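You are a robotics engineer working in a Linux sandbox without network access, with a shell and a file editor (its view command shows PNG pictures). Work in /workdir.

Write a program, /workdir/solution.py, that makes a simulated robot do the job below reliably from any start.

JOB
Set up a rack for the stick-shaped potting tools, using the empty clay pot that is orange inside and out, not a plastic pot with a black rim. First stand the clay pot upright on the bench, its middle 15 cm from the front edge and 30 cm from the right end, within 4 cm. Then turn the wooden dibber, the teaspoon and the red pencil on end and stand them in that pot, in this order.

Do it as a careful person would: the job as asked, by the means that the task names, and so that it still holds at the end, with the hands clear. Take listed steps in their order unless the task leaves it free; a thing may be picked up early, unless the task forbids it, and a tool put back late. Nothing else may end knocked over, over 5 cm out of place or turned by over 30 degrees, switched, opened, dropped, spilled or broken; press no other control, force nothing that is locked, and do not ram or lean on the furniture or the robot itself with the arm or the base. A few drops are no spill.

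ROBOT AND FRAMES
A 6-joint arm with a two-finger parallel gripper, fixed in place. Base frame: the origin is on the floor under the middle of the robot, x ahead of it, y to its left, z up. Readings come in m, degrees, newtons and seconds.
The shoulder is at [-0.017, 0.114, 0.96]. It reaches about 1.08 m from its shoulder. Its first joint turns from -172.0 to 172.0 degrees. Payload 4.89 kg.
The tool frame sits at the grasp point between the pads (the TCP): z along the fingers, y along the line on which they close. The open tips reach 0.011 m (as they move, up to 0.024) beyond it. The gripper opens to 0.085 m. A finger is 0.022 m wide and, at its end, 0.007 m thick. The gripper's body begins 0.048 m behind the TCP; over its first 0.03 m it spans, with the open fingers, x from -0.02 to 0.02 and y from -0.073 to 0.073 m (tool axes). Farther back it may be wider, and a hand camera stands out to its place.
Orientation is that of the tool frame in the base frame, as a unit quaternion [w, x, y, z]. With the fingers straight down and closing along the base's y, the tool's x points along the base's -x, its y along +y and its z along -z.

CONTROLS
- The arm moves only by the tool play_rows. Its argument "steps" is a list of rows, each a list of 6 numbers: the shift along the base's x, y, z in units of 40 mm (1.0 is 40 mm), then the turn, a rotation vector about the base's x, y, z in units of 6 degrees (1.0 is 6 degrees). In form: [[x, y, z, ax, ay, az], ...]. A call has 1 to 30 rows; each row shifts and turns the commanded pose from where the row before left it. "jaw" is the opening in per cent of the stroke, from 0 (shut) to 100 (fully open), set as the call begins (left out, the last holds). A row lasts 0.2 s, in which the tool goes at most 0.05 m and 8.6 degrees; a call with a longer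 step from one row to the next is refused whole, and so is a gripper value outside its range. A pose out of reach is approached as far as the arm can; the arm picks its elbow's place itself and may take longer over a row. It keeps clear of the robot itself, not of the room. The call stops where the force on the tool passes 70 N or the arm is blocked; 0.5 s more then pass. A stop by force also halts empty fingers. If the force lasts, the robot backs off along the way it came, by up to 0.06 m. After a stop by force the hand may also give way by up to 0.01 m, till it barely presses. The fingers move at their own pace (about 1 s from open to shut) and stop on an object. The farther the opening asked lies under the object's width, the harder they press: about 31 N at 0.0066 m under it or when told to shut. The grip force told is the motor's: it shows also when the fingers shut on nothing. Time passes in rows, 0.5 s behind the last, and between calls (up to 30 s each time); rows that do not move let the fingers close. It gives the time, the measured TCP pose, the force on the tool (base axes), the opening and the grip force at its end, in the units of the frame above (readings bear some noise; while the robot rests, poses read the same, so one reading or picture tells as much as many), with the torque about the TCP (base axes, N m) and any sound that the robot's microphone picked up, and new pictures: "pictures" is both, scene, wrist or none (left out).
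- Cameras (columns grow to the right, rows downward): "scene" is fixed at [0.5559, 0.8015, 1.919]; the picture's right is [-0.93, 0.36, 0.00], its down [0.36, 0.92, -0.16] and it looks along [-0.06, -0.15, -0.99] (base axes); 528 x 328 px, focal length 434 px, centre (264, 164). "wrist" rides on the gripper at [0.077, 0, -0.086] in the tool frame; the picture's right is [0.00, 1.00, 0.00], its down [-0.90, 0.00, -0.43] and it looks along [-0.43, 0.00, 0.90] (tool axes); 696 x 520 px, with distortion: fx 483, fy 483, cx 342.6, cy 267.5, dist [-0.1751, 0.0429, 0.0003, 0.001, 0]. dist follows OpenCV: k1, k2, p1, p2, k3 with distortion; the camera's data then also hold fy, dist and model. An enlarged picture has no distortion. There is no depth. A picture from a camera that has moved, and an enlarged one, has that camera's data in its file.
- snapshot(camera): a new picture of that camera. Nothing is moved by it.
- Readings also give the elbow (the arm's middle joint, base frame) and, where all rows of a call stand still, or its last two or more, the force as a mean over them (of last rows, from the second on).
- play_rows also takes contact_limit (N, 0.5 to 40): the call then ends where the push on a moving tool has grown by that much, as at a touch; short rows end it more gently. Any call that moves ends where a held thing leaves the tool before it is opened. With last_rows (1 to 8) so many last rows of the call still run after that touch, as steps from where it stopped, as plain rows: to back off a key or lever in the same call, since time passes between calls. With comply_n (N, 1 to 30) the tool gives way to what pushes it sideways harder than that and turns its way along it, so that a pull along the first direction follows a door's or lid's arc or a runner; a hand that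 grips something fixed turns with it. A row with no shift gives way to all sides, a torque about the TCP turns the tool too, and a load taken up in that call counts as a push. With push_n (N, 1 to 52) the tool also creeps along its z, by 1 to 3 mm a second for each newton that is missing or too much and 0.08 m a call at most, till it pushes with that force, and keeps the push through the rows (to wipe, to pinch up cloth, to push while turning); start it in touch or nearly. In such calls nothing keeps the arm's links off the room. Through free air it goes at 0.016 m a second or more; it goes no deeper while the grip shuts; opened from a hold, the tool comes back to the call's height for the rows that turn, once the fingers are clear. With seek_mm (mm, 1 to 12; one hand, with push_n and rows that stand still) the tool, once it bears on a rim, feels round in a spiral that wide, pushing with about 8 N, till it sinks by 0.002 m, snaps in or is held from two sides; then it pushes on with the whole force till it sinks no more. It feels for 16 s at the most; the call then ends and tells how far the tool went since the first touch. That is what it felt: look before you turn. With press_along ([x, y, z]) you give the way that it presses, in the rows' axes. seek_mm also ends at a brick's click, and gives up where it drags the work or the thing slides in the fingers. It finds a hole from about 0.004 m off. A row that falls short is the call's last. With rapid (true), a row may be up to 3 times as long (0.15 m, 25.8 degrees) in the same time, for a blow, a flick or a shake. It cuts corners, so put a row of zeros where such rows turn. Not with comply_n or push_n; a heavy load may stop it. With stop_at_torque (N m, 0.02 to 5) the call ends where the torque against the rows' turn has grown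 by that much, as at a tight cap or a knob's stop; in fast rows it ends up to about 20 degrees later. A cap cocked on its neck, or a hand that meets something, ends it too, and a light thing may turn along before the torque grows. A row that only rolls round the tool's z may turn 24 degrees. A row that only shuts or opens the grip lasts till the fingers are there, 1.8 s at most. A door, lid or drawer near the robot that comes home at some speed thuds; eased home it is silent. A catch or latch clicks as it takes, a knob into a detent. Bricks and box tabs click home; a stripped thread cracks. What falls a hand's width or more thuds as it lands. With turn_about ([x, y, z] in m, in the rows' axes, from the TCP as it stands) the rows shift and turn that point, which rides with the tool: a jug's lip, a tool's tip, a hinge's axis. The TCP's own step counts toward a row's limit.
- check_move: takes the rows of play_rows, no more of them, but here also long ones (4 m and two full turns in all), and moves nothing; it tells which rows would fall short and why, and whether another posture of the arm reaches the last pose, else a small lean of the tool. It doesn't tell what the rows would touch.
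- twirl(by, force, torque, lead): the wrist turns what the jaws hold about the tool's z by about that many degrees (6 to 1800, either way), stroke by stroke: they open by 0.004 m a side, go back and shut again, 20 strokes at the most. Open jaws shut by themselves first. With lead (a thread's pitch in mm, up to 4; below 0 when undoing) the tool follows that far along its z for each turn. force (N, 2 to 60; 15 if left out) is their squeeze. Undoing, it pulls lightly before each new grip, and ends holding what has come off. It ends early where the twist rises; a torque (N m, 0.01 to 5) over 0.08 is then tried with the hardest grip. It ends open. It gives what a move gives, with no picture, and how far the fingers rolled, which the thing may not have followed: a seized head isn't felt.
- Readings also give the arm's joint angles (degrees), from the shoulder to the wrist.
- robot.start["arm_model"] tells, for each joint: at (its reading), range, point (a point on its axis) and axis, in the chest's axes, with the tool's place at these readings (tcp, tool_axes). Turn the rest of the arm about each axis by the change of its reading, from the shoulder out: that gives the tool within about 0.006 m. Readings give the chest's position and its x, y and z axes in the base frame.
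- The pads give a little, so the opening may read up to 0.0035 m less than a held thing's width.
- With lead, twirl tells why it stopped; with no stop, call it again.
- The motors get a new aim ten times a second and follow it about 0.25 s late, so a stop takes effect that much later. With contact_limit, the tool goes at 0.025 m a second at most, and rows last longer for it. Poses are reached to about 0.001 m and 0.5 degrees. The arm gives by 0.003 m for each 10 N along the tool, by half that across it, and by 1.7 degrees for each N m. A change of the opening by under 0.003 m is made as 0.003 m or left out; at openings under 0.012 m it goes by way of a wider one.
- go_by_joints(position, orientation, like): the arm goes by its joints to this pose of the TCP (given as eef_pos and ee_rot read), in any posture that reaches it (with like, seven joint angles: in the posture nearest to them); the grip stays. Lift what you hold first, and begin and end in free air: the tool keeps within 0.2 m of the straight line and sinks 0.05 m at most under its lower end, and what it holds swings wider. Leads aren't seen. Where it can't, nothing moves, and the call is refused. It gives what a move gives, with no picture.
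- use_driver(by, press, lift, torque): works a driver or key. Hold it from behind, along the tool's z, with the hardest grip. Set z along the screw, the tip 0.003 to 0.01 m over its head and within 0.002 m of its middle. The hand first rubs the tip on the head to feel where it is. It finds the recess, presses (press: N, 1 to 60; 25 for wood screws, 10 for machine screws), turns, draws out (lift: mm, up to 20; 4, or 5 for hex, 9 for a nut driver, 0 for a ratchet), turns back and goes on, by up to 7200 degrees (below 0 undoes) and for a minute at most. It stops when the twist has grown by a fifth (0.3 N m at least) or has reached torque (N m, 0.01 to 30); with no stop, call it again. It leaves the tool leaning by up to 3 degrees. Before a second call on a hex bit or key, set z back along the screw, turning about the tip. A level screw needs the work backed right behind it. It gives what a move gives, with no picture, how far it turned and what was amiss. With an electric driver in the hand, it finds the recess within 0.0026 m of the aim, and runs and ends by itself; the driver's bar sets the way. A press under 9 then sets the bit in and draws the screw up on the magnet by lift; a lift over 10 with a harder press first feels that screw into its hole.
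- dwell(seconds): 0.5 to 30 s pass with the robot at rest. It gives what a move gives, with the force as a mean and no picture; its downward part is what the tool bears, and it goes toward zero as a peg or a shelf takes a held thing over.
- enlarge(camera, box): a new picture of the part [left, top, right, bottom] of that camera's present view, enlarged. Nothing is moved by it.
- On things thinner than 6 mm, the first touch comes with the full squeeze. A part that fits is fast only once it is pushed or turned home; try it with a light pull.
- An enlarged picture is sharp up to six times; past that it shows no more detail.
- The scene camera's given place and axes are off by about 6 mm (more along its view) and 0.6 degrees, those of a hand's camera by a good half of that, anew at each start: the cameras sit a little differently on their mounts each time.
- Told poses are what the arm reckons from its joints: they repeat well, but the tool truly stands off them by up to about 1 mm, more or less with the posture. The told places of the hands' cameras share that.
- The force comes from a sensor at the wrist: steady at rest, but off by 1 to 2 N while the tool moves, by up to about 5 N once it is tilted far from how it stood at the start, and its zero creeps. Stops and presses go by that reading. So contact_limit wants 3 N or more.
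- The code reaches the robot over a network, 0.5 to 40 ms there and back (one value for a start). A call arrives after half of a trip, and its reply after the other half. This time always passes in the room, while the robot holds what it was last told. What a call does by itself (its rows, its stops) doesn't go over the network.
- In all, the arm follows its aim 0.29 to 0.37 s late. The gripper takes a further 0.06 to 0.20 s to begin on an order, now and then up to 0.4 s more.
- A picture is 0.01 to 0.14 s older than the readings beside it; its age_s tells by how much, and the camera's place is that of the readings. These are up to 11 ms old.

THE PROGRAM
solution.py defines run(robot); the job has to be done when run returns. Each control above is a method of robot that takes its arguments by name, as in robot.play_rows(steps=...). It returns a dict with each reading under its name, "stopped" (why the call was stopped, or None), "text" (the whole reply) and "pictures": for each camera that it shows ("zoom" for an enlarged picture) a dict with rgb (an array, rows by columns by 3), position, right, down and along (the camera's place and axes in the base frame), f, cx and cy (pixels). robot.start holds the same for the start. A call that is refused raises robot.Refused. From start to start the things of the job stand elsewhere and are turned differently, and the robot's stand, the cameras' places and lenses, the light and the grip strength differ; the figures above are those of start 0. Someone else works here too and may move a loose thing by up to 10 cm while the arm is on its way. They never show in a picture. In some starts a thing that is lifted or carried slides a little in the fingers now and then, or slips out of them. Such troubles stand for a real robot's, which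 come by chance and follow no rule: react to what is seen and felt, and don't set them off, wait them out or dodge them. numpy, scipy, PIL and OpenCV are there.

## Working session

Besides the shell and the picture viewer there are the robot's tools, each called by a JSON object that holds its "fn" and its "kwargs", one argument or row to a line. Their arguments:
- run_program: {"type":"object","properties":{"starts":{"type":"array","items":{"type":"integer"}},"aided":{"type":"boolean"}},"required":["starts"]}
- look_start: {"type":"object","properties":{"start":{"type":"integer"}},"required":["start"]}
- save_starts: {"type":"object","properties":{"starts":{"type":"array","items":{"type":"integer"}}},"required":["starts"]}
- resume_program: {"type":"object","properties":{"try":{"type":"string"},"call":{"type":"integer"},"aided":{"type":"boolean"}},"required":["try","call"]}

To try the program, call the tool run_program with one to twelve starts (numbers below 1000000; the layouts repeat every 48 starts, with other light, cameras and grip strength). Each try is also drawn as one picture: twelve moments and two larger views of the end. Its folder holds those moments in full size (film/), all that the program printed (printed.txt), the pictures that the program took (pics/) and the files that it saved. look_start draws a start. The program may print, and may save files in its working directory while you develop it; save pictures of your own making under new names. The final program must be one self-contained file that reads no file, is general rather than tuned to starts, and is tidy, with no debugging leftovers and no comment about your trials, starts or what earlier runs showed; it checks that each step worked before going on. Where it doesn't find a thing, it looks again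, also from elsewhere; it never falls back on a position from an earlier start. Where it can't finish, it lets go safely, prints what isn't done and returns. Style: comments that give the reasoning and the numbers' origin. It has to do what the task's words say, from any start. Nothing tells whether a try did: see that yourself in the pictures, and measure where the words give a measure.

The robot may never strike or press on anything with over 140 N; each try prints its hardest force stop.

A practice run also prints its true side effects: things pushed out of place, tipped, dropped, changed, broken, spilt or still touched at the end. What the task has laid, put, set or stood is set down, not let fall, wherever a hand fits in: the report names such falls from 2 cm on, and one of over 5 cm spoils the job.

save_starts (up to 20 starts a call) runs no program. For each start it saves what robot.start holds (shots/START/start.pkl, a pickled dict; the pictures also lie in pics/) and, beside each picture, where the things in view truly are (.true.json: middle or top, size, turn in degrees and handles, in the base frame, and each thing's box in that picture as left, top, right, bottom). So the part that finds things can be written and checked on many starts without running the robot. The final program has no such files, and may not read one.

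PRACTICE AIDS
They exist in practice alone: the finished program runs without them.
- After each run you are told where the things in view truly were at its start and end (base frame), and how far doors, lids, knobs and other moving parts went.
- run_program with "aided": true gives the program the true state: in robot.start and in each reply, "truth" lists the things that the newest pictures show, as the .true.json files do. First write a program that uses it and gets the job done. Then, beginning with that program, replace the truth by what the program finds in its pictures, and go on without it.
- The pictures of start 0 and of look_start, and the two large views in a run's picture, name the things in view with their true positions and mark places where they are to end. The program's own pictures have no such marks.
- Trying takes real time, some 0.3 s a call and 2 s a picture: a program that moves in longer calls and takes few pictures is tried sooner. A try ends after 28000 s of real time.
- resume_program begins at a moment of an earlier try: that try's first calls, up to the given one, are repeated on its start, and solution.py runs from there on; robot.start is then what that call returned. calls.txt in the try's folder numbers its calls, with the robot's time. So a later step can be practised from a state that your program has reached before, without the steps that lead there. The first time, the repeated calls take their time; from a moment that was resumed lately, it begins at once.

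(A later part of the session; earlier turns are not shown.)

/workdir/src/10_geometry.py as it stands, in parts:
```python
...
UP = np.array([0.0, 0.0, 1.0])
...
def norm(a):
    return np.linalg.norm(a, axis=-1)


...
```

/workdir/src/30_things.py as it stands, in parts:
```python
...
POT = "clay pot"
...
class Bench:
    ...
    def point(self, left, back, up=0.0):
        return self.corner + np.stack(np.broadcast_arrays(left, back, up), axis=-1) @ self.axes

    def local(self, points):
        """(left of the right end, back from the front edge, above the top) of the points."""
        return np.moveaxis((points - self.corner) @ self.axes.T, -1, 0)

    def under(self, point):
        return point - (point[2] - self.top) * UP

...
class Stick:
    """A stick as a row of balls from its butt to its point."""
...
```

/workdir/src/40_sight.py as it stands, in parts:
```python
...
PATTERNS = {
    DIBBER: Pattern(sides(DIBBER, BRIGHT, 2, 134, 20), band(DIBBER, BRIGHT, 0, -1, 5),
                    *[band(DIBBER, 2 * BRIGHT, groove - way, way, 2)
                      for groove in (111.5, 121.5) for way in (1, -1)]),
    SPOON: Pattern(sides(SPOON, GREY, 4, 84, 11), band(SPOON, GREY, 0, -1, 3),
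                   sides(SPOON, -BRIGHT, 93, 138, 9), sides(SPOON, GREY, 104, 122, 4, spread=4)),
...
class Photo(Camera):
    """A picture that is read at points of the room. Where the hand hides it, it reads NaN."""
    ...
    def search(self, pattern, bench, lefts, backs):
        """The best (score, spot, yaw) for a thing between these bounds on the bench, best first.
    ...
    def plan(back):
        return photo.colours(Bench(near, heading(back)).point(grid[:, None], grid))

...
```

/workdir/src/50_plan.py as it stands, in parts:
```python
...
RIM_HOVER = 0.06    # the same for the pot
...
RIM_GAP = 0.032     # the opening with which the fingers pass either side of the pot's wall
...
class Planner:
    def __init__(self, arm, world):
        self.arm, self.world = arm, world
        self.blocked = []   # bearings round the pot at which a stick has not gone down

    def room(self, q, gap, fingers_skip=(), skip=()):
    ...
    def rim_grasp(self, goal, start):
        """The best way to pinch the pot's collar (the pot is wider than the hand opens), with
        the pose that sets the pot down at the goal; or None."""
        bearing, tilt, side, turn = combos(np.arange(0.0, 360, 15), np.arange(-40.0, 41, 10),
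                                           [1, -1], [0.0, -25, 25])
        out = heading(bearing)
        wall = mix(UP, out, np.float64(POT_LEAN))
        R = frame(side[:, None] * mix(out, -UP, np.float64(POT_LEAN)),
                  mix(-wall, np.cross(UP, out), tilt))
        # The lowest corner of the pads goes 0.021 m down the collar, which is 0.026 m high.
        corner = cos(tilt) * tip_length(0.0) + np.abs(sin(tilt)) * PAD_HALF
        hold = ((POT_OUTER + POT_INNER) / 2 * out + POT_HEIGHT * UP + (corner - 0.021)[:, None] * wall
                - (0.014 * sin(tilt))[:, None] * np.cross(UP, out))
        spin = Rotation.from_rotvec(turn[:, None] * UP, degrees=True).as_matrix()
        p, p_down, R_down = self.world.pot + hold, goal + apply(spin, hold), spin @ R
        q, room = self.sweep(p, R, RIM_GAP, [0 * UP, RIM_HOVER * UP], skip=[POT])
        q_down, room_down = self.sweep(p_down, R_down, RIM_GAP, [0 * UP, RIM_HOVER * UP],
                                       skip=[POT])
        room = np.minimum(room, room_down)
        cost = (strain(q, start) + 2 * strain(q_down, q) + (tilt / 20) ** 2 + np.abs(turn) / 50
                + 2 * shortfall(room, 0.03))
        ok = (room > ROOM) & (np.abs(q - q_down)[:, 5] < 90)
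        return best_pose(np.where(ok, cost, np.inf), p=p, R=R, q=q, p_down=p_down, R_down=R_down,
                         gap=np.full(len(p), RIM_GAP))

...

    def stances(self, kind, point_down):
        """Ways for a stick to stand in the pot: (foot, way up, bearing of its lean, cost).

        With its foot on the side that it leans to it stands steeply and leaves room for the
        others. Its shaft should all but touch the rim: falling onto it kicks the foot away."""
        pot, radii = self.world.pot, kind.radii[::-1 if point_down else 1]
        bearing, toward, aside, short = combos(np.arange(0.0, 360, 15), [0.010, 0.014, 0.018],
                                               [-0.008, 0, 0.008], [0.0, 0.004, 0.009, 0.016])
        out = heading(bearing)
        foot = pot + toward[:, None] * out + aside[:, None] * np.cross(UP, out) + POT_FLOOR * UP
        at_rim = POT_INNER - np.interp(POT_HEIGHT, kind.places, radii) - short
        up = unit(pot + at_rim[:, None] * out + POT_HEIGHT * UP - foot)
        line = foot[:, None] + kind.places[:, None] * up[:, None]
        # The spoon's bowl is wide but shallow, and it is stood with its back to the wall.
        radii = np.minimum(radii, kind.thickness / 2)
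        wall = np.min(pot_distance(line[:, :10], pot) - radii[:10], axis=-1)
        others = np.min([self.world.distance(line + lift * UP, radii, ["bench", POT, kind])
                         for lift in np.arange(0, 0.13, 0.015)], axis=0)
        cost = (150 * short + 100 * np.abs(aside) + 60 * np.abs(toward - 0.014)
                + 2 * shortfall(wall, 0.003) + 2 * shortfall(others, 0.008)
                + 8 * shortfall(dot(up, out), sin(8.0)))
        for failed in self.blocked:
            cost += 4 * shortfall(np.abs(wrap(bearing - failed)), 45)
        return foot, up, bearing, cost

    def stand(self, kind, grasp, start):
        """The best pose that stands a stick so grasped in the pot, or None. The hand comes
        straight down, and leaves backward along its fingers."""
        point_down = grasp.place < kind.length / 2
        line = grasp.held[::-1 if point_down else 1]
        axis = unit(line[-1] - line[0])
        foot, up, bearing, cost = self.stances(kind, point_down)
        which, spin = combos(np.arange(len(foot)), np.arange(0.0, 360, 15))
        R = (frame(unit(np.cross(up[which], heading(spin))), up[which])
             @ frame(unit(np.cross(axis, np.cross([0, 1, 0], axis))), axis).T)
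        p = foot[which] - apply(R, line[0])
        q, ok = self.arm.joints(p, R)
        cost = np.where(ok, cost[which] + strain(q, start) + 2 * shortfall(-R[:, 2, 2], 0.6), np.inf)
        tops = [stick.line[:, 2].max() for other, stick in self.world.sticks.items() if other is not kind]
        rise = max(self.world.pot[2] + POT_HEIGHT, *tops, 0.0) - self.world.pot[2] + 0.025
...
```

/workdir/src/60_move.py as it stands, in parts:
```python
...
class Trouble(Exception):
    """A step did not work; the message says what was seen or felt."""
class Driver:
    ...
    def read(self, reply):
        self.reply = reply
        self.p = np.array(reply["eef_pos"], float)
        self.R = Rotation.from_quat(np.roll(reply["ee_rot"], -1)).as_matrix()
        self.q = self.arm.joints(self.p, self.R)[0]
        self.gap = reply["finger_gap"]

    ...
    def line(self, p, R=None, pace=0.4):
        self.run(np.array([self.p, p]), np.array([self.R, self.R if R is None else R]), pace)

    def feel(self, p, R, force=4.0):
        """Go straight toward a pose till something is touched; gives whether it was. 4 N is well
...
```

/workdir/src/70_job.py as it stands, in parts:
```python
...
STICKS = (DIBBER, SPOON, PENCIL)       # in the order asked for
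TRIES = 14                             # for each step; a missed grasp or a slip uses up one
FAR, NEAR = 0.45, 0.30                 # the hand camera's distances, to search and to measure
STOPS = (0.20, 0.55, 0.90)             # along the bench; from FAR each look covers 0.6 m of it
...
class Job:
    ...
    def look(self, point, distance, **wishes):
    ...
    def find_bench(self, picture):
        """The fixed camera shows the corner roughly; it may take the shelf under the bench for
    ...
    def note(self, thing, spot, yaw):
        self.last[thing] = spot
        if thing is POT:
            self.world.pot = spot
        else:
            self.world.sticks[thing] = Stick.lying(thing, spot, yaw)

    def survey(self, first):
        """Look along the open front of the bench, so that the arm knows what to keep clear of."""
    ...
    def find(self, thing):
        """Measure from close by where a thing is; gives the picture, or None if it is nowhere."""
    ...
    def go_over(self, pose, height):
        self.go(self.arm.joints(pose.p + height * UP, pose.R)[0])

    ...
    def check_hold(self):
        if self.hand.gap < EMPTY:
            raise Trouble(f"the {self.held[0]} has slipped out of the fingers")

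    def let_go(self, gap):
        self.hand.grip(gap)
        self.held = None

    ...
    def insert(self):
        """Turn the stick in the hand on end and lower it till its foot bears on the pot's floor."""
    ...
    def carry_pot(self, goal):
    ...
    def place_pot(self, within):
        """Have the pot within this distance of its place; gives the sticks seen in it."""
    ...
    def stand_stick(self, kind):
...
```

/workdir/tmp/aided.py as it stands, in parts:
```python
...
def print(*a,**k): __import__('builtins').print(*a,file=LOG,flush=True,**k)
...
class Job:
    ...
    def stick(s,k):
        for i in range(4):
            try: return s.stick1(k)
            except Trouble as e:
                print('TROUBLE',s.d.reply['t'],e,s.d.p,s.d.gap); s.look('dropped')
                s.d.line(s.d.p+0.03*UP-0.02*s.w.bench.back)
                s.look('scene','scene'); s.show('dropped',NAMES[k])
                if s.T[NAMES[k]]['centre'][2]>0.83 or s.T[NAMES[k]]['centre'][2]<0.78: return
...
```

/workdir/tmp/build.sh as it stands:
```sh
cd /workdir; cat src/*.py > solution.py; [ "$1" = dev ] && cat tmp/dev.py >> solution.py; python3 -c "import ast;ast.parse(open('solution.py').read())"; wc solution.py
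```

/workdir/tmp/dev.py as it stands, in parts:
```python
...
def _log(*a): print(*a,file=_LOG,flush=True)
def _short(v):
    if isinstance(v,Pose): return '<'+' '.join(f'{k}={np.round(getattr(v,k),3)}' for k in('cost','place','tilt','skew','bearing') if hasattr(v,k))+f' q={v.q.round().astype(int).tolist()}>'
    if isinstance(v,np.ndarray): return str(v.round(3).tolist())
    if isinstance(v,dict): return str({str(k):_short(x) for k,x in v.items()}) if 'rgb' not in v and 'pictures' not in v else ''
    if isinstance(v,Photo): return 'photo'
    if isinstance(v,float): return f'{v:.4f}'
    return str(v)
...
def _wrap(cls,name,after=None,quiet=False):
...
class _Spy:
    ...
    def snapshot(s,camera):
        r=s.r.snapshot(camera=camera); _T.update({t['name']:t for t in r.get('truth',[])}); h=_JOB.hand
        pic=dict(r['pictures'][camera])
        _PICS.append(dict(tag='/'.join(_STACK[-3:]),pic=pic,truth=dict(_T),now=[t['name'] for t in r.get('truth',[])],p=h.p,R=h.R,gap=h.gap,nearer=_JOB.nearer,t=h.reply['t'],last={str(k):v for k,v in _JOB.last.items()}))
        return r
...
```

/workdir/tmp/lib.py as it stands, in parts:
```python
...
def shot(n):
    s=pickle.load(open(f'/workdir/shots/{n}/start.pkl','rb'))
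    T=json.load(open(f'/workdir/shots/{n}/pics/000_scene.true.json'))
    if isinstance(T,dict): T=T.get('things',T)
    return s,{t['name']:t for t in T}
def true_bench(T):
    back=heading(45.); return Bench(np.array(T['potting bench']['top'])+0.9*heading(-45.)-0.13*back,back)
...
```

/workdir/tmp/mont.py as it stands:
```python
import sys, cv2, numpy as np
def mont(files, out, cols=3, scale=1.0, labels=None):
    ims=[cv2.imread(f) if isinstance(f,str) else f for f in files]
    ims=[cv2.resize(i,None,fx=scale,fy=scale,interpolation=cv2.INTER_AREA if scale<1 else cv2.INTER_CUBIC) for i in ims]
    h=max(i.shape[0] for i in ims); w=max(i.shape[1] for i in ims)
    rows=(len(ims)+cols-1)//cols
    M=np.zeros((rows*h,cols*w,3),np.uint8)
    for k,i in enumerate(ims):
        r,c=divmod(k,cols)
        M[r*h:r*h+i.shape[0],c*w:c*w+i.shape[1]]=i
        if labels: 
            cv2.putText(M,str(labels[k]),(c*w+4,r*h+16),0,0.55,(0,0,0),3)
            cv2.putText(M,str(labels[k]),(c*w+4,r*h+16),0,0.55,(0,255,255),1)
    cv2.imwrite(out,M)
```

```bash
cd /workdir && cat src/60_* src/70_*; cat tmp/dev.py
```

```text
# ---------------------------------------------------------------------------------------------
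# Moving
# ---------------------------------------------------------------------------------------------

class Trouble(Exception):
    """A step did not work; the message says what was seen or felt."""


class Driver:
    """Turns poses and joint paths into rows, and keeps the newest readings."""

    def __init__(self, robot, arm):
        self.robot, self.arm = robot, arm
        self.read(robot.start)

    def read(self, reply):
        self.reply = reply
        self.p = np.array(reply["eef_pos"], float)
        self.R = Rotation.from_quat(np.roll(reply["ee_rot"], -1)).as_matrix()
        self.q = self.arm.joints(self.p, self.R)[0]
        self.gap = reply["finger_gap"]

    def play(self, places, turns, **options):
        """One row to each pose. Gives why the robot stopped short, or None."""
        for first in range(0, len(places), 30):
            p = np.concatenate([[self.p], places[first:first + 30]])
            R = np.concatenate([[self.R], turns[first:first + 30]])
            turn = Rotation.from_matrix(R[1:] @ np.swapaxes(R[:-1], 1, 2)).as_rotvec(degrees=True)
            rows = np.hstack([np.diff(p, axis=0) / 0.04, turn / 6.0])
            self.read(self.robot.play_rows(steps=rows.tolist(), **options))
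            if self.reply["stopped"]:
                return self.reply["stopped"]
        return None

    def run(self, p, R, pace):
        """Go through closely spaced poses, easing in and out. At pace 1 a row is 0.04 m or 7
        degrees, safely under the 0.05 m and 8.6 degrees allowed."""
        turns = Rotation.from_matrix(R)
        turned = np.degrees((turns[1:] * turns[:-1].inv()).magnitude())
        effort = np.maximum(norm(np.diff(p, axis=0)) / 0.04, turned / 7.0) / pace + 1e-6
        done = np.concatenate([[0.0], np.cumsum(effort)])
        count = int(done[-1]) + 3
        speed = np.minimum(1.0, np.minimum(np.arange(1, count + 1), np.arange(count, 0, -1)) / 3)
        marks = np.minimum(np.cumsum(speed) / speed.sum(), 1.0) * done[-1]
        stopped = self.play(np.stack([np.interp(marks, done, axis) for axis in p.T], axis=-1),
                            Slerp(done, turns)(marks).as_matrix())
        if stopped:
            raise Trouble(stopped)

    def follow(self, path, pace=1.0):
        self.run(*self.arm.pose(path), pace)

    def line(self, p, R=None, pace=0.4):
        self.run(np.array([self.p, p]), np.array([self.R, self.R if R is None else R]), pace)

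    def feel(self, p, R, force=4.0):
        """Go straight toward a pose till something is touched; gives whether it was. 4 N is well
        over the 1 to 2 N by which the sensor strays on the move."""
        share = np.linspace(0, 1, 2 + int(norm(p - self.p) / 0.004))[1:]
        stopped = self.play(self.p + share[:, None] * (p - self.p), np.array([R] * len(share)),
                            contact_limit=force)
        if stopped and "changed by as much" not in stopped:
            raise Trouble(stopped)
        return bool(stopped)

    def grip(self, gap):
        """Set the opening (0 shuts on whatever is there), and wait for the fingers."""
        self.read(self.robot.play_rows(steps=[[0.0] * 6], jaw=min(100.0, 100 * gap / STROKE)))

    def photo(self, nearer):
        """A new picture from the hand camera, which sits nearer along its view than is told."""
        picture = dict(self.robot.snapshot(camera="wrist")["pictures"]["wrist"])
        picture["position"] = picture["position"] + nearer * np.asarray(picture["along"])
        return hand_photo(picture, self.p, self.R, self.gap)


# ---------------------------------------------------------------------------------------------
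# The job
# ---------------------------------------------------------------------------------------------

STICKS = (DIBBER, SPOON, PENCIL)       # in the order asked for
TRIES = 14                             # for each step; a missed grasp or a slip uses up one
FAR, NEAR = 0.45, 0.30                 # the hand camera's distances, to search and to measure
STOPS = (0.20, 0.55, 0.90)             # along the bench; from FAR each look covers 0.6 m of it
EMPTY = 0.0015                         # shut fingers that read less than this hold nothing
AWKWARD = 9.0                          # the planned cost from which a stick is first laid better
# The least score that is worth a closer look, and that is believed from close by.
LIKELY = {POT: 0.45, DIBBER: 0.45, SPOON: 0.45, PENCIL: 0.45}
CERTAIN = {POT: 0.70, DIBBER: 0.56, SPOON: 0.53, PENCIL: 0.60}


class Job:
    def __init__(self, robot):
        self.arm = Arm(robot.start)
        self.hand = Driver(robot, self.arm)
        self.camera = Camera(robot.start["pictures"]["wrist"], self.hand.p, self.hand.R)
        self.nearer = None    # how much nearer along its view the hand camera sits than is told
        self.world = World(None)
        self.plan = Planner(self.arm, self.world)
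        self.last = {}        # the spot of the bench on which each thing was last known to be
        self.doubted = {}     # where a thing seemed gone from under the hand
        self.held = None      # (thing, grasp)
        self.fetched = set()  # the sticks that have been laid down better
        self.stood = {}       # for each stick let go in the pot, whether it is point down

    # Looking ---------------------------------------------------------------------------------

    def photo(self):
        return self.hand.photo(self.nearer or 0.0)

    def look(self, point, distance, **wishes):
        pose = self.plan.view(point, self.hand.q, self.camera, distance, **wishes)
        if pose is None:
            raise Trouble("a place to look from is out of reach")
        self.go(pose.q)
        if self.hand.gap < STROKE - 0.003:
            self.hand.grip(STROKE)
        return self.photo()

    def find_bench(self, picture):
        """The fixed camera shows the corner roughly; it may take the shelf under the bench for
        the top. The hand camera, from above the top, sees nothing but floor beyond the edges."""
        photo = Photo(picture)
        near = photo.aimed_at(BENCH_HEIGHT)
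        self.world.bench, _ = find_corner(photo, near, atan2(near[1], near[0]), 0.9, 30, 0.004)
        for side in (None, None, None, 0, 120, 240):
            guess = self.world.bench
            photo = self.look(guess.point(STOPS[0], 0.13), FAR, side=side, level=True)
            self.world.bench, agreement = find_corner(
                photo, guess.point(0.1, 0.05), atan2(*guess.back[1::-1]), 0.4, 4, 0.0015)
            if agreement > 0.3 and norm(self.world.bench.corner - guess.corner) < 0.03:
                return photo
        raise Trouble("the bench's front right corner was not found")

    def fits(self, photo, thing, span):
        """(score, spot, yaw) of the likely places for a thing in a picture, best first."""
        bench = self.world.bench
        left, back, _ = bench.local(photo.aimed_at(bench.top))
        fits = photo.search(PATTERNS[thing], bench, (max(left - span, 0.0), left + span),
                            (max(back - span, 0.0), 0.40))
        return [fit for fit in fits if fit[0] > LIKELY[thing] and bench.clutter_distance(fit[1]) > 0
                and (thing is not DIBBER or photo.wooden(Stick.lying(thing, *fit[1:]).line))]

    def note(self, thing, spot, yaw):
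        self.last[thing] = spot
        if thing is POT:
            self.world.pot = spot
        else:
            self.world.sticks[thing] = Stick.lying(thing, spot, yaw)

    def survey(self, first):
        """Look along the open front of the bench, so that the arm knows what to keep clear of."""
        photos = [first] + [self.look(self.world.bench.point(left, 0.13), FAR, level=True)
                            for left in STOPS[1:]]
        for thing in (POT, *STICKS):
            fits = [fit for photo in photos for fit in self.fits(photo, thing, 0.30)]
            if fits:
                self.note(thing, *max(fits, key=lambda fit: fit[0])[1:])

    def guesses(self, thing):
        """Spots at which a thing may be: where it last was, then whatever looks like it from
        straight above and, since glare or the pot may hide it, from the front and the side."""
        bench, stops = self.world.bench, [*STOPS, STOPS[-1] + 0.2]
        if thing in self.last:
            yield self.last[thing]
            here = bench.local(self.last[thing])[0]
            stops = [np.clip(here, stops[0], stops[-1]), *sorted(stops, key=lambda left: abs(left - here))]
        front = atan2(*-bench.back[1::-1])
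        for side, left in itertools.product((None, front, front + 90), stops):
            photo = self.look(bench.point(left, 0.15), FAR, side=side, level=True)
            yield from (spot for _, spot, _ in self.fits(photo, thing, 0.30)[:1])

    def find(self, thing):
        """Measure from close by where a thing is; gives the picture, or None if it is nowhere."""
        for spot in self.guesses(thing):
            # Off the picture's middle it is seen less well, and it may still be on the move.
            for _ in range(3):
                photo = self.look(spot + (0.08 if thing is POT else 0.0) * UP, NEAR)
                fits = self.fits(photo, thing, 0.17)
                if not fits:
                    break
                (score, found, yaw), aimed = fits[0], spot
                spot = found
                if norm(found - aimed) > 0.04:
                    continue
                if thing is POT and self.nearer is None:
                    score, found, nearer = photo.fit_distance(PATTERNS[POT], found)
                    self.nearer = nearer if score > CERTAIN[POT] else None
                if score > CERTAIN[thing]:
                    self.note(thing, found, yaw)
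                    return photo
                break
        self.last.pop(thing, None)
        return None

    def expect(self, thing):
        """Make sure that nobody has moved a thing while the arm was on its way, as far as it is
        in view. A look from above that has found it unmoved overrules the same doubt again."""
        spot = self.last[thing]
        yaw = 0.0 if thing is POT else self.world.sticks[thing].yaw
        if thing in self.doubted and norm(self.doubted.pop(thing) - spot) < 0.006:
            return
        if not self.photo().agrees(PATTERNS[thing], spot, yaw):
            self.doubted[thing] = spot
            raise Trouble(f"the {thing} is not where it was")

    def check_pot(self, also=()):
        """Look into the pot; gives the sticks that are seen leaning in it."""
        photo = self.find(POT)
        if photo is None:
            raise Trouble("the clay pot was not found")
        seen = rim_crossings(photo, self.world.pot, [*self.stood, *also])
        for kind, bearing in seen.items():
            self.world.sticks[kind] = Leaning(kind, self.world.pot, bearing,
                                              self.stood.setdefault(kind, True))
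        return seen

    # Handling --------------------------------------------------------------------------------

    def go(self, q):
        """To these joint angles, over everything; more gently with a stick in the hand."""
        load, skip = None, ()
        if self.held:
            kind, grasp = self.held
            load, skip = (grasp.held, kind.radii), [kind]
        path = self.plan.route(self.hand.q, q, self.hand.gap, load, skip)
        if path is None:
            raise Trouble("no way there is clear")
        self.hand.follow(path, 0.7 if self.held else 1.0)

    def go_over(self, pose, height):
        self.go(self.arm.joints(pose.p + height * UP, pose.R)[0])

    def shut_on(self, thing, grasp, width):
        """Shut the fingers. The pads give by up to 0.0035 m; any other opening means a miss."""
        self.hand.grip(0.0)
        if abs(self.hand.gap - width) > 0.0045 or self.hand.gap < EMPTY:
            self.hand.grip(grasp.gap)
            raise Trouble(f"the fingers did not shut on the {thing}")
        self.held = thing, grasp

    def check_hold(self):
        if self.hand.gap < EMPTY:
            raise Trouble(f"the {self.held[0]} has slipped out of the fingers")

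    def let_go(self, gap):
        self.hand.grip(gap)
        self.held = None

    def pick(self, kind, grasp):
        hand, width = self.hand, 2 * kind.radius(grasp.place)
        hand.grip(grasp.gap)
        self.go_over(grasp, HOVER)
        self.expect(kind)
        hand.feel(grasp.p - 0.008 * UP, grasp.R)
        if hand.p[2] > grasp.p[2] + 0.005:   # more than the 0.003 m of the mat
            raise Trouble(f"the fingers came down on something beside the {kind}")
        # The fingers grow longer as they shut: rise by that much, and they end just clear.
        hand.line(hand.p + (tip_depth(grasp.R, width) - tip_depth(grasp.R, grasp.gap) + 0.0003) * UP,
                  grasp.R)
        self.shut_on(kind, grasp, width)
        hand.line(grasp.p + HOVER * UP, grasp.R, 0.3)
        self.check_hold()

    def lay(self):
        """Lay the stick in the hand on a free part of the bench."""
        kind, grasp = self.held
        pose = self.plan.lay_down(kind, grasp, self.world.bench.point(GOAL_LEFT, GOAL_BACK))
        pose = pose or grasp
        self.go_over(pose, HOVER)
        self.hand.feel(pose.p - 0.008 * UP, pose.R)
        self.check_hold()
        self.let_go(grasp.gap)
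        stick = Stick(kind, self.hand.p + grasp.held @ self.hand.R.T)
        self.note(kind, self.world.bench.under(stick.middle), stick.yaw)
        self.hand.line(pose.p + HOVER * UP)

    def fetch(self, kind):
        """Move a stick that lies badly for the arm, or in the pot's way."""
        grasp = self.plan.fetch_grasp(self.world.sticks[kind], self.hand.q)
        if grasp is None:
            raise Trouble(f"the {kind} cannot be reached")
        self.pick(kind, grasp)
        self.lay()

    def insert(self):
        """Turn the stick in the hand on end and lower it till its foot bears on the pot's floor."""
        hand, (kind, grasp) = self.hand, self.held
        pose = self.plan.stand(kind, grasp.held, grasp.place, hand.q)
        if pose is None:
            raise Trouble(f"there is no room for the {kind} in the pot")
        self.go_over(pose, pose.rise)
        self.expect(POT)
        hand.feel(pose.p - 0.015 * UP, pose.R, 3.0)
        self.check_hold()
        if hand.p[2] > pose.p[2] + 0.017:    # let go from here, it would fall 2 cm
            self.plan.blocked.append(pose.bearing)
            raise Trouble(f"the {kind} met something above the pot's floor")
        self.let_go(pose.gap)
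        self.stood[kind] = grasp.place < kind.length / 2
        self.world.sticks[kind] = Stick(kind, hand.p + grasp.held @ hand.R.T)
        self.last[kind] = self.world.pot
        hand.line(hand.p - 0.04 * hand.R[:, 2] + 0.01 * UP, pace=0.2)
        hand.line(hand.p + 0.05 * UP)

    def carry_pot(self, goal):
        hand, world = self.hand, self.world
        grasp = self.plan.rim_grasp(goal, hand.q)
        if grasp is None:
            raise Trouble("the clay pot cannot be reached")
        hand.grip(grasp.gap)
        self.go_over(grasp, RIM_HOVER)
        self.expect(POT)
        hand.feel(grasp.p, grasp.R)
        if hand.p[2] > grasp.p[2] + 0.006:
            raise Trouble("the fingers came down on the clay pot's rim")
        self.shut_on(POT, grasp, 0.006)
        # Carried low, the pot stays upright if it slips; higher only to pass over a stick.
        lift = 0.015 + max([2 * stick.kind.radii.max() for stick in self.in_the_way(world.pot, goal)],
                           default=0.0)
        hand.line(grasp.p + lift * UP, grasp.R, 0.2)
        hand.line(grasp.p_down + lift * UP, grasp.R_down, 0.3)
        self.set_pot_down()

    def set_pot_down(self):
        hand, grasp = self.hand, self.held[1]
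        hand.feel(hand.p - (hand.p[2] - grasp.p[2] + 0.010) * UP, hand.R)
        self.let_go(grasp.gap)
        self.note(POT, self.world.bench.under(hand.p + hand.R @ grasp.R.T @ (self.world.pot - grasp.p)), 0.0)
        hand.line(hand.p + RIM_HOVER * UP)

    def in_the_way(self, start, goal):
        """The lying sticks that the pot's foot (0.036 m in radius) would pass over."""
        return [stick for kind, stick in self.world.sticks.items() if kind not in self.stood
                and segment_distance(stick.line, start, goal + 1e-6)[0].min() < 0.055]

    def recover(self):
        """After trouble: set down what is still held, and get the hand clear."""
        hand = self.hand
        hand.grip(0.0 if self.held else max(hand.gap, 0.02))   # gives a loose grip time to show
        if self.held and hand.gap < EMPTY:
            thing, grasp = self.held
            self.held = None
            if thing is POT:
                self.note(POT, self.world.bench.under(hand.p + hand.R @ grasp.R.T @ (self.world.pot - grasp.p)), 0.0)
            else:
                self.last[thing] = self.world.bench.under(hand.p + hand.R @ grasp.held[len(grasp.held) // 2])
                self.world.sticks.pop(thing, None)
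        if self.held and self.held[0] is POT:
            self.set_pot_down()
        elif self.held:
            kind, grasp = self.held
            line = hand.p + grasp.held @ hand.R.T
            if norm((line - self.world.pot)[:, :2]).min() < POT_OUTER + 0.02:
                hand.line(hand.p + max(self.world.pot[2] + POT_HEIGHT + 0.03 - line[:, 2].min(), 0) * UP)
            self.lay()
        else:
            hand.line(hand.p + max(min(self.world.bench.top + 0.20 - hand.p[2], 0.05), 0.0) * UP)

    def attempt(self, step, *arguments):
        """Do a step, and recover if it goes wrong. Gives the trouble, or None."""
        try:
            step(*arguments)
            return None
        except Trouble as trouble:
            for _ in range(3):
                try:
                    self.recover()
                    break
                except Trouble:
                    continue
            return trouble

    # The steps of the job --------------------------------------------------------------------

    def move_pot(self, goal):
        for stick in self.in_the_way(goal, goal):
            if self.find(stick.kind) and self.world.sticks[stick.kind] in self.in_the_way(goal, goal):
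                return self.fetch(stick.kind)
        self.carry_pot(goal)

    def place_pot(self, within):
        """Have the pot within this distance of its place; gives the sticks seen in it."""
        goal, trouble = self.world.bench.point(GOAL_LEFT, GOAL_BACK), None
        for _ in range(TRIES):
            seen = self.check_pot()
            if norm(self.world.pot - goal) < within:
                return seen
            trouble = self.attempt(self.move_pot, goal)
        raise Trouble(f"the clay pot is not in its place ({trouble})")

    def take(self, kind):
        """Take a stick to the pot. One that lies awkwardly is laid down better first."""
        grasp = self.plan.direct_grasp(self.world.sticks[kind], self.hand.q)
        if grasp is None or grasp.cost > AWKWARD and kind not in self.fetched:
            self.fetch(kind)
            self.fetched.add(kind)
        else:
            self.pick(kind, grasp)
            self.insert()

    def stand_stick(self, kind):
        self.plan.blocked = []
        for _ in range(TRIES):
            if not self.find(kind):
                break     # not on the bench; it may have slipped into the pot
            self.stood.pop(kind, None)
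            trouble = self.attempt(self.take, kind)
            if kind in self.stood or POT in self.doubted or self.plan.blocked:
                if kind in self.place_pot(0.03):
                    return
        self.check_pot(also=[kind])

    def run(self, start):
        """Gives the list of what is not done."""
        self.survey(self.find_bench(start["pictures"]["scene"]))
        self.place_pot(0.015)
        for kind in STICKS:
            self.stand_stick(kind)


def run(robot):
    job = Job(robot)
    job.run(robot.start)


# ======== development wrapper ========
import pickle, time as _time, traceback
_LOG=open('log.txt','w'); _PICS=[]; _T={}
_N={DIBBER:'wooden dibber',SPOON:'teaspoon',PENCIL:'pencil',POT:'clay pot'}
def _log(*a): print(*a,file=_LOG,flush=True)
def _short(v):
    if isinstance(v,Pose): return '<'+' '.join(f'{k}={np.round(getattr(v,k),3)}' for k in('cost','place','tilt','skew','bearing') if hasattr(v,k))+f' q={v.q.round().astype(int).tolist()}>'
    if isinstance(v,np.ndarray): return str(v.round(3).tolist())
    if isinstance(v,dict): return str({str(k):_short(x) for k,x in v.items()}) if 'rgb' not in v and 'pictures' not in v else ''
    if isinstance(v,Photo): return 'photo'
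    if isinstance(v,float): return f'{v:.4f}'
    return str(v)
_STACK=[]
def _wrap(cls,name,after=None,quiet=False):
    f=getattr(cls,name)
    def g(self,*a,**k):
        _STACK.append(name+(' '+str(a[0]) if a and (a[0] is POT or isinstance(a[0],Kind)) else '')); ind='  '*(len(_STACK)-1)
        if not quiet: _log(f"{_JOB.hand.reply['t']:5.0f}{ind}{name}",*[_short(x) for x in a if not isinstance(x,Stick)])
        try:
            r=f(self,*a,**k)
            if after: _log(f"{_JOB.hand.reply['t']:5.0f}{ind} ->{name}",after(self,r,*a))
            return r
        except Trouble as e:
            if not getattr(e,'seen',0): e.seen=1; _log(f"{_JOB.hand.reply['t']:5.0f}{ind} TROUBLE in {name}:",e,'gap',_JOB.hand.gap,'p',_JOB.hand.p); _EV.append(f"{_JOB.hand.reply['t']:.0f}s {'/'.join(_STACK[-2:])}: {str(e)[:60]}")
            raise
        finally: _STACK.pop()
    setattr(cls,name,g)
_EV=[]
def _err(thing,spot,yaw):
    t=_T.get(_N[thing])
    if not t: return ''
    e=1000*(spot-t['centre'])[:2]
    return f'e({e[0]:.0f},{e[1]:.0f}'+('' if thing is POT else f',{wrap(yaw-t["yaw"]):.0f}')+')'
def _state(n):
    t=_T.get(n); return '' if not t else f"{n} {t['centre']} tilt {t['tilt']} z {t.get('foot_top_z')}"
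for n in('find','expect','pick','lay','fetch','insert','carry_pot','recover','stand_stick','survey'): _wrap(Job,n)
_wrap(Job,'find_bench',lambda s,r,*a:(_short(s.world.bench.corner),atan2(*s.world.bench.back[1::-1])))
_wrap(Job,'fits',lambda s,r,ph,th,sp:f'{th} '+' '.join(f'{f[0]:.2f}{_err(th,f[1],f[2]) or _short(f[1])}' for f in r[:3]),True)
_wrap(Job,'check_pot',lambda s,r,*a:_short(r)+f' nearer {s.nearer} '+'; '.join(_state(_N[k]) for k in s.stood),True)
_wrap(Job,'shut_on',lambda s,r,*a:s.hand.gap,True)
_wrap(Job,'look',None,True)
_wrap(Driver,'feel',lambda s,r,p,*a:f'{r} {_short(s.p-p)} gap {s.gap}',True)
_wrap(Planner,'stand',None,True)
_wrap(Planner,'direct_grasp',lambda s,r,*a:_short(r),True)
_agrees=Photo.agrees
def _ag(self,pattern,spot,yaw):
    _,s2,y2=self.refine(pattern,spot,yaw); st=self.steps(pattern,s2,y2); th=[k for k in PATTERNS if PATTERNS[k] is pattern][0]
    _log('        agrees',th,f'seen {np.isfinite(st).mean():.2f} score {np.nanmean(st) if np.isfinite(st).any() else 0:.2f}',_err(th,spot,yaw)); return _agrees(self,pattern,spot,yaw)
Photo.agrees=_ag
class _Spy:
    def __init__(s,r): s.r=r; s.start=r.start; s.Refused=r.Refused
    def __getattr__(s,n): return getattr(s.r,n)
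    def snapshot(s,camera):
        r=s.r.snapshot(camera=camera); _T.update({t['name']:t for t in r.get('truth',[])}); h=_JOB.hand
        pic=dict(r['pictures'][camera])
        _PICS.append(dict(tag='/'.join(_STACK[-3:]),pic=pic,truth=dict(_T),now=[t['name'] for t in r.get('truth',[])],p=h.p,R=h.R,gap=h.gap,nearer=_JOB.nearer,t=h.reply['t'],last={str(k):v for k,v in _JOB.last.items()}))
        return r
_init=Job.__init__
def _i(self,robot):
    global _JOB
    _init(self,robot); _JOB=self
Job.__init__=_i
_run=run
def run(robot):
    _T.update({t['name']:t for t in robot.start.get('truth',[])}); t0=_time.process_time()
    try: _run(_Spy(robot))
    except Exception: _log(traceback.format_exc()); print(traceback.format_exc()[-400:])
    finally:
        pickle.dump(_PICS,open('log.pkl','wb')); _log('cpu',_time.process_time()-t0)
        print(len(_EV),'troubles:',' | '.join(_EV)[:330])
```

```bash
cd /workdir && cat tmp/lib.py && cat > tmp/t14.py <<'E'
import sys; sys.path.insert(0,'tmp')
from lib import *
for n in range(32):
    S,T=shot(n)
    b=true_bench(T); ph=Photo(S['pictures']['scene'])
    pot=np.array(T['clay pot']['centre']) if 'clay pot' in T else None
    if pot is None: print(n,'none'); continue
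    l,k,_=b.local(pot)
    fits=ph.search(PATTERNS[POT],b,(l-.15,l+.15),(max(k-.15,0),k+.15))
    print(n,round(l,2),round(k,2),[(round(float(f[0]),2),(1000*(f[1]-pot)[:2]).round().tolist()) for f in fits[:3]])
E
python3 tmp/t14.py
```

```text
import sys,glob,pickle,json,os,time
sys.path.insert(0,'/workdir/tmp')
from mont import mont
src=''.join(open(f).read() for f in sorted(glob.glob('/workdir/src/[1-6]*.py')))
exec(compile(src,'src','exec'),globals())
def shot(n):
    s=pickle.load(open(f'/workdir/shots/{n}/start.pkl','rb'))
    T=json.load(open(f'/workdir/shots/{n}/pics/000_scene.true.json'))
    if isinstance(T,dict): T=T.get('things',T)
    return s,{t['name']:t for t in T}
def true_bench(T):
    back=heading(45.); return Bench(np.array(T['potting bench']['top'])+0.9*heading(-45.)-0.13*back,back)
NAMES={DIBBER:'wooden dibber',SPOON:'teaspoon',PENCIL:'pencil'}
def logs(pattern='runs/00[678]*'):
    for f in sorted(glob.glob('/workdir/'+pattern+'/log.pkl')):
        for i,l in enumerate(pickle.load(open(f,'rb'))):
            l['id']=f.split('/')[-2].replace('_start','/')+':'+str(i); yield l
0 0.47 0.17 [(0.74, [8.0, -5.0]), (0.37, [-6.0, -4.0]), (0.17, [66.0, -24.0])]
1 0.37 0.18 [(0.61, [-5.0, -11.0]), (0.37, [-18.0, -26.0]), (0.32, [188.0, -14.0])]
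2 0.42 0.17 [(0.68, [-6.0, -6.0]), (0.37, [-21.0, -18.0]), (0.17, [48.0, 1.0])]
3 0.57 0.22 [(0.66, [7.0, 8.0]), (0.38, [-9.0, -7.0]), (0.26, [3.0, -22.0])]
4 0.45 0.15 [(0.78, [9.0, 2.0]), (0.34, [-8.0, 0.0]), (0.17, [52.0, -6.0])]
5 0.49 0.16 [(0.66, [14.0, -4.0]), (0.34, [7.0, -20.0]), (0.17, [27.0, 36.0])]
6 0.47 0.16 [(0.72, [7.0, 13.0]), (0.64, [7.0, 16.0]), (0.36, [-9.0, 12.0])]
7 0.59 0.19 [(0.79, [-9.0, 4.0]), (0.33, [-24.0, 12.0]), (0.33, [-25.0, 12.0])]
8 0.42 0.18 [(0.81, [2.0, -10.0]), (0.16, [-74.0, 128.0]), (0.13, [-16.0, 49.0])]
9 0.55 0.15 [(0.68, [5.0, -4.0]), (0.31, [-16.0, -3.0]), (0.24, [-26.0, -18.0])]
10 0.41 0.2 [(0.76, [0.0, -6.0]), (0.12, [16.0, -62.0]), (0.12, [-164.0, -17.0])]
11 0.41 0.25 [(0.77, [-4.0, 7.0]), (0.75, [-4.0, 8.0]), (0.49, [159.0, -46.0])]
12 0.42 0.25 [(0.72, [-5.0, -7.0]), (0.19, [-34.0, 15.0]), (0.17, [55.0, 15.0])]
13 0.57 0.15 [(0.59, [3.0, -5.0]), (0.16, [-20.0, 15.0]), (0.13, [19.0, 64.0])]
14 0.55 0.17 [(0.66, [4.0, 16.0]), (0.31, [-14.0, 5.0]), (0.31, [-14.0, 5.0])]
15 0.41 0.16 [(0.76, [11.0, 1.0]), (0.34, [-4.0, 4.0]), (0.31, [-6.0, 11.0])]
16 0.42 0.25 [(0.73, [1.0, -0.0]), (0.34, [-11.0, -11.0]), (0.17, [-32.0, 20.0])]
17 0.55 0.2 [(0.65, [4.0, 1.0]), (0.33, [-16.0, 6.0]), (0.22, [55.0, -3.0])]
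18 0.43 0.18 [(0.65, [4.0, -7.0]), (0.15, [56.0, 33.0]), (0.15, [76.0, -18.0])]
19 0.55 0.17 [(0.6, [-2.0, -8.0]), (0.35, [-1.0, -29.0]), (0.35, [-1.0, -30.0])]
20 0.56 0.23 [(0.69, [-15.0, -13.0]), (0.38, [-22.0, -32.0]), (0.23, [-34.0, -42.0])]
21 0.5 0.18 [(0.61, [5.0, -6.0]), (0.39, [-8.0, 9.0]), (0.24, [-23.0, 25.0])]
22 0.39 0.19 [(0.6, [-5.0, 13.0]), (0.29, [187.0, 19.0]), (0.13, [64.0, 8.0])]
23 0.39 0.25 [(0.7, [-0.0, 3.0]), (0.4, [-13.0, 8.0]), (0.17, [-23.0, 31.0])]
24 0.51 0.18 [(0.71, [2.0, 7.0]), (0.34, [-11.0, -2.0]), (0.16, [-31.0, 12.0])]
25 0.58 0.15 [(0.64, [-4.0, 4.0]), (0.47, [0.0, 5.0]), (0.32, [-16.0, -14.0])]
26 0.61 0.14 [(0.78, [-8.0, 5.0]), (0.38, [-21.0, 8.0]), (0.2, [48.0, -18.0])]
27 0.48 0.15 [(0.79, [3.0, -3.0]), (0.46, [5.0, -9.0]), (0.33, [-12.0, 2.0])]
28 0.42 0.25 [(0.7, [-3.0, -9.0]), (0.12, [43.0, 32.0]), (0.12, [36.0, 40.0])]
29 0.53 0.2 [(0.8, [3.0, -11.0]), (0.3, [-15.0, -11.0]), (0.17, [-32.0, 36.0])]
30 0.55 0.18 [(0.75, [3.0, -4.0]), (0.5, [2.0, -9.0]), (0.18, [5.0, 57.0])]
31 0.54 0.18 [(0.83, [-5.0, 3.0]), (0.2, [-45.0, 33.0]), (0.17, [50.0, -11.0])]
```

```bash
cd /workdir && python3 - <<'E'
import re
s=open('src/70_job.py').read()
a=s.index('    def insert(self):'); b=s.index('    def carry_pot(self, goal):')
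s=s[:a]+'''    def insert(self):
        """Turn the stick in the hand on end and lower it till its foot bears on the pot's floor."""
        hand, (kind, grasp), blocked = self.hand, self.held, []
        while True:
            pose = self.plan.stand(kind, grasp, hand.q, blocked) if len(blocked) < 4 else None
            if pose is None:
                raise Trouble(f"there is no room for the {kind} in the pot")
            self.go_over(pose, pose.rise)
            self.check_hold()
            self.expect_pot()
            hand.feel(pose.p - 0.015 * UP, pose.R, 3.0)
            self.check_hold()
            if hand.p[2] < pose.p[2] + 0.017:    # from any higher it would fall 2 cm or more
                break
            blocked.append(pose.bearing)
            hand.line(pose.p + pose.rise * UP, pose.R, 0.3)
        self.let_go(pose.gap)
        self.stood[kind] = grasp.place < kind.length / 2
        self.world.sticks[kind] = Stick(kind, hand.p + grasp.held @ hand.R.T)
        self.last[kind] = self.world.pot
        hand.line(hand.p - 0.04 * hand.R[:, 2] + 0.01 * UP, pace=0.2)
        hand.line(hand.p + 0.05 * UP)

'''+s[b:]
s=s.replace('''    def check_pot(self, also=()):''','''    def expect_pot(self):
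        """The same for the pot while a stick is held over it. The hand camera then looks past it,
        so the fixed camera is asked, which tells its place to about 0.02 m."""
        bench, pot = self.world.bench, self.world.pot
        left, back, _ = bench.local(pot)
        photo = Photo(self.hand.robot.snapshot(camera="scene")["pictures"]["scene"])
        fits = photo.search(PATTERNS[POT], bench, (left - 0.12, left + 0.12), (back - 0.12, back + 0.12))
        if any(score > 0.52 and norm(spot - pot) > 0.04 for score, spot, _ in fits[:1]):
            raise Trouble(f"the {POT} is not where it was")

    def check_pot(self, also=()):''')
s=s.replace('''        self.note(POT, self.world.bench.under(hand.p + hand.R @ grasp.R.T @ (self.world.pot - grasp.p)), 0.0)
        hand.line(hand.p + RIM_HOVER * UP)''','''        self.note(POT, self.under_hand(grasp), 0.0)
        hand.line(hand.p + RIM_HOVER * UP)''')
s=s.replace('''            if thing is POT:
                self.note(POT, self.world.bench.under(hand.p + hand.R @ grasp.R.T @ (self.world.pot - grasp.p)), 0.0)
            else:
                self.last[thing] = self.world.bench.under(hand.p + hand.R @ grasp.held[len(grasp.held) // 2])
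                self.world.sticks.pop(thing, None)
''','''            self.note(thing, self.under_hand(grasp), 0.0)
''')
s=s.replace('''    def shut_on(self, thing, grasp, width):''','''    def under_hand(self, grasp):
        """The spot of the bench under the middle of what is held with this grasp."""
        return self.world.bench.under(self.hand.p + self.hand.R @ grasp.held.mean(axis=0))

    def shut_on(self, thing, grasp, width):''')
s=s.replace('''        stick = Stick(kind, self.hand.p + grasp.held @ self.hand.R.T)
        self.note(kind, self.world.bench.under(stick.middle), stick.yaw)
''','''        self.note(kind, self.under_hand(grasp), Stick(kind, grasp.held @ self.hand.R.T).yaw)
''')
a=s.index('    def stand_stick(self, kind):')
s=s[:a]+'''    def stand_stick(self, kind):
        """Have the stick standing in the pot."""
        trouble = None
        for _ in range(TRIES):
            if not self.find(kind):
                # Nowhere on the bench: another hides it in the pot, or it has slipped into that.
                if kind in self.stood or kind in self.check_pot(also=[kind]):
                    return
                raise Trouble(f"the {kind} was not found")
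            self.stood.pop(kind, None)
            trouble = self.attempt(self.take, kind)
            if kind in self.stood or trouble and "pot" in str(trouble):
                if kind in self.place_pot(0.03):
                    return
        raise Trouble(f"the {kind} would not go into the pot ({trouble})")

    def confirm(self):
        """A later stick may have lifted an earlier one out, so all are looked for once more."""
        for kind in set(STICKS) - set(self.place_pot(0.03)):
            self.stand_stick(kind)


def run(robot):
    job = Job(robot)
    steps = [("look over the bench", job.survey, robot.start["pictures"]["scene"]),
             ("stand the clay pot in its place", job.place_pot, 0.015),
             *[(f"stand the {kind} in the pot", job.stand_stick, kind) for kind in STICKS],
             ("see that it all holds", job.confirm)]
    for index, (_, *step) in enumerate(steps):
        trouble = job.attempt(*step) and job.attempt(*step)
        if trouble:
            job.let_go_safely()
            print(f"Stopped because {trouble}. Not done:",
                  "; ".join(name for name, *_ in steps[index:]))
            return
    print("The clay pot is in its place, with the dibber, the teaspoon and the pencil in it.")
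'''
s=s.replace('''    def survey(self, first):
        """Look along the open front of the bench, so that the arm knows what to keep clear of."""
        photos = [first] + [self.look(self.world.bench.point(left, 0.13), FAR, level=True)
                            for left in STOPS[1:]]
''','''    def survey(self, picture):
        """Look along the open front of the bench, so that the arm knows what to keep clear of."""
        photos = [self.find_bench(picture)]
        photos += [self.look(self.world.bench.point(left, 0.13), FAR, level=True) for left in STOPS[1:]]
''')
s=s.replace('''    def attempt(self, step, *arguments):''','''    def let_go_safely(self):
        """If a thing could not be laid anywhere, set it down straight below, and rise."""
        try:
            if self.held:
                self.hand.feel(self.world.bench.under(self.hand.p), self.hand.R)
                self.let_go(self.held[1].gap)
            self.hand.line(self.hand.p + 0.08 * UP)
        except Trouble as trouble:
            print("The hand could not get clear:", trouble)

    def attempt(self, step, *arguments):''')
open('src/70_job.py','w').write(s)

s=open('src/50_plan.py').read()
s=s.replace('''        self.blocked = []   # bearings round the pot at which a stick has not gone down
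''','')
s=s.replace('def stances(self, kind, point_down):','def stances(self, kind, point_down, blocked):')
s=s.replace('for failed in self.blocked:','for failed in blocked:')
s=s.replace('''    def stand(self, kind, grasp, start):
        """The best pose that stands a stick so grasped in the pot, or None. The hand comes
        straight down, and leaves backward along its fingers."""''','''    def stand(self, kind, grasp, start, blocked=()):
        """The best pose that stands a stick so grasped in the pot, or None. The hand comes
        straight down, and leaves backward along its fingers. blocked holds the bearings at which
        the stick has not gone down."""''')
s=s.replace('self.stances(kind, point_down)','self.stances(kind, point_down, blocked)')
s=s.replace('''p_down=p_down, R_down=R_down,
                         gap=np.full(len(p), RIM_GAP))''','''p_down=p_down, R_down=R_down,
                         held=np.einsum("nji,nj->ni", R, -hold)[:, None], gap=np.full(len(p), RIM_GAP))''')
open('src/50_plan.py','w').write(s)

s=open('src/60_move.py').read()
s=s.replace('''            self.read(self.robot.play_rows(steps=rows.tolist(), **options))
''','''            try:
                self.read(self.robot.play_rows(steps=rows.tolist(), **options))
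            except self.robot.Refused as refusal:
                return str(refusal)
''')
open('src/60_move.py','w').write(s)

s=open('tmp/dev.py').read()
s=s.replace("_wrap(Planner,'stand',None,True)","_wrap(Planner,'stand',lambda s,r,*a:_short(r)+(f' room {r.room:.4f}' if r else '') if 'insert' in _STACK else '',True)")
s=s.replace("            if after: _log(f\"{_JOB.hand.reply['t']:5.0f}{ind} ->{name}\",after(self,r,*a))","            if after and after(self,r,*a): _log(f\"{_JOB.hand.reply['t']:5.0f}{ind} ->{name}\",after(self,r,*a))")
s=s.replace("for n in('find','expect',","for n in('find','expect','expect_pot','confirm',")
open('tmp/dev.py','w').write(s)
E
sh tmp/build.sh dev
```

```text
 1404  8642 71279 solution.py
```

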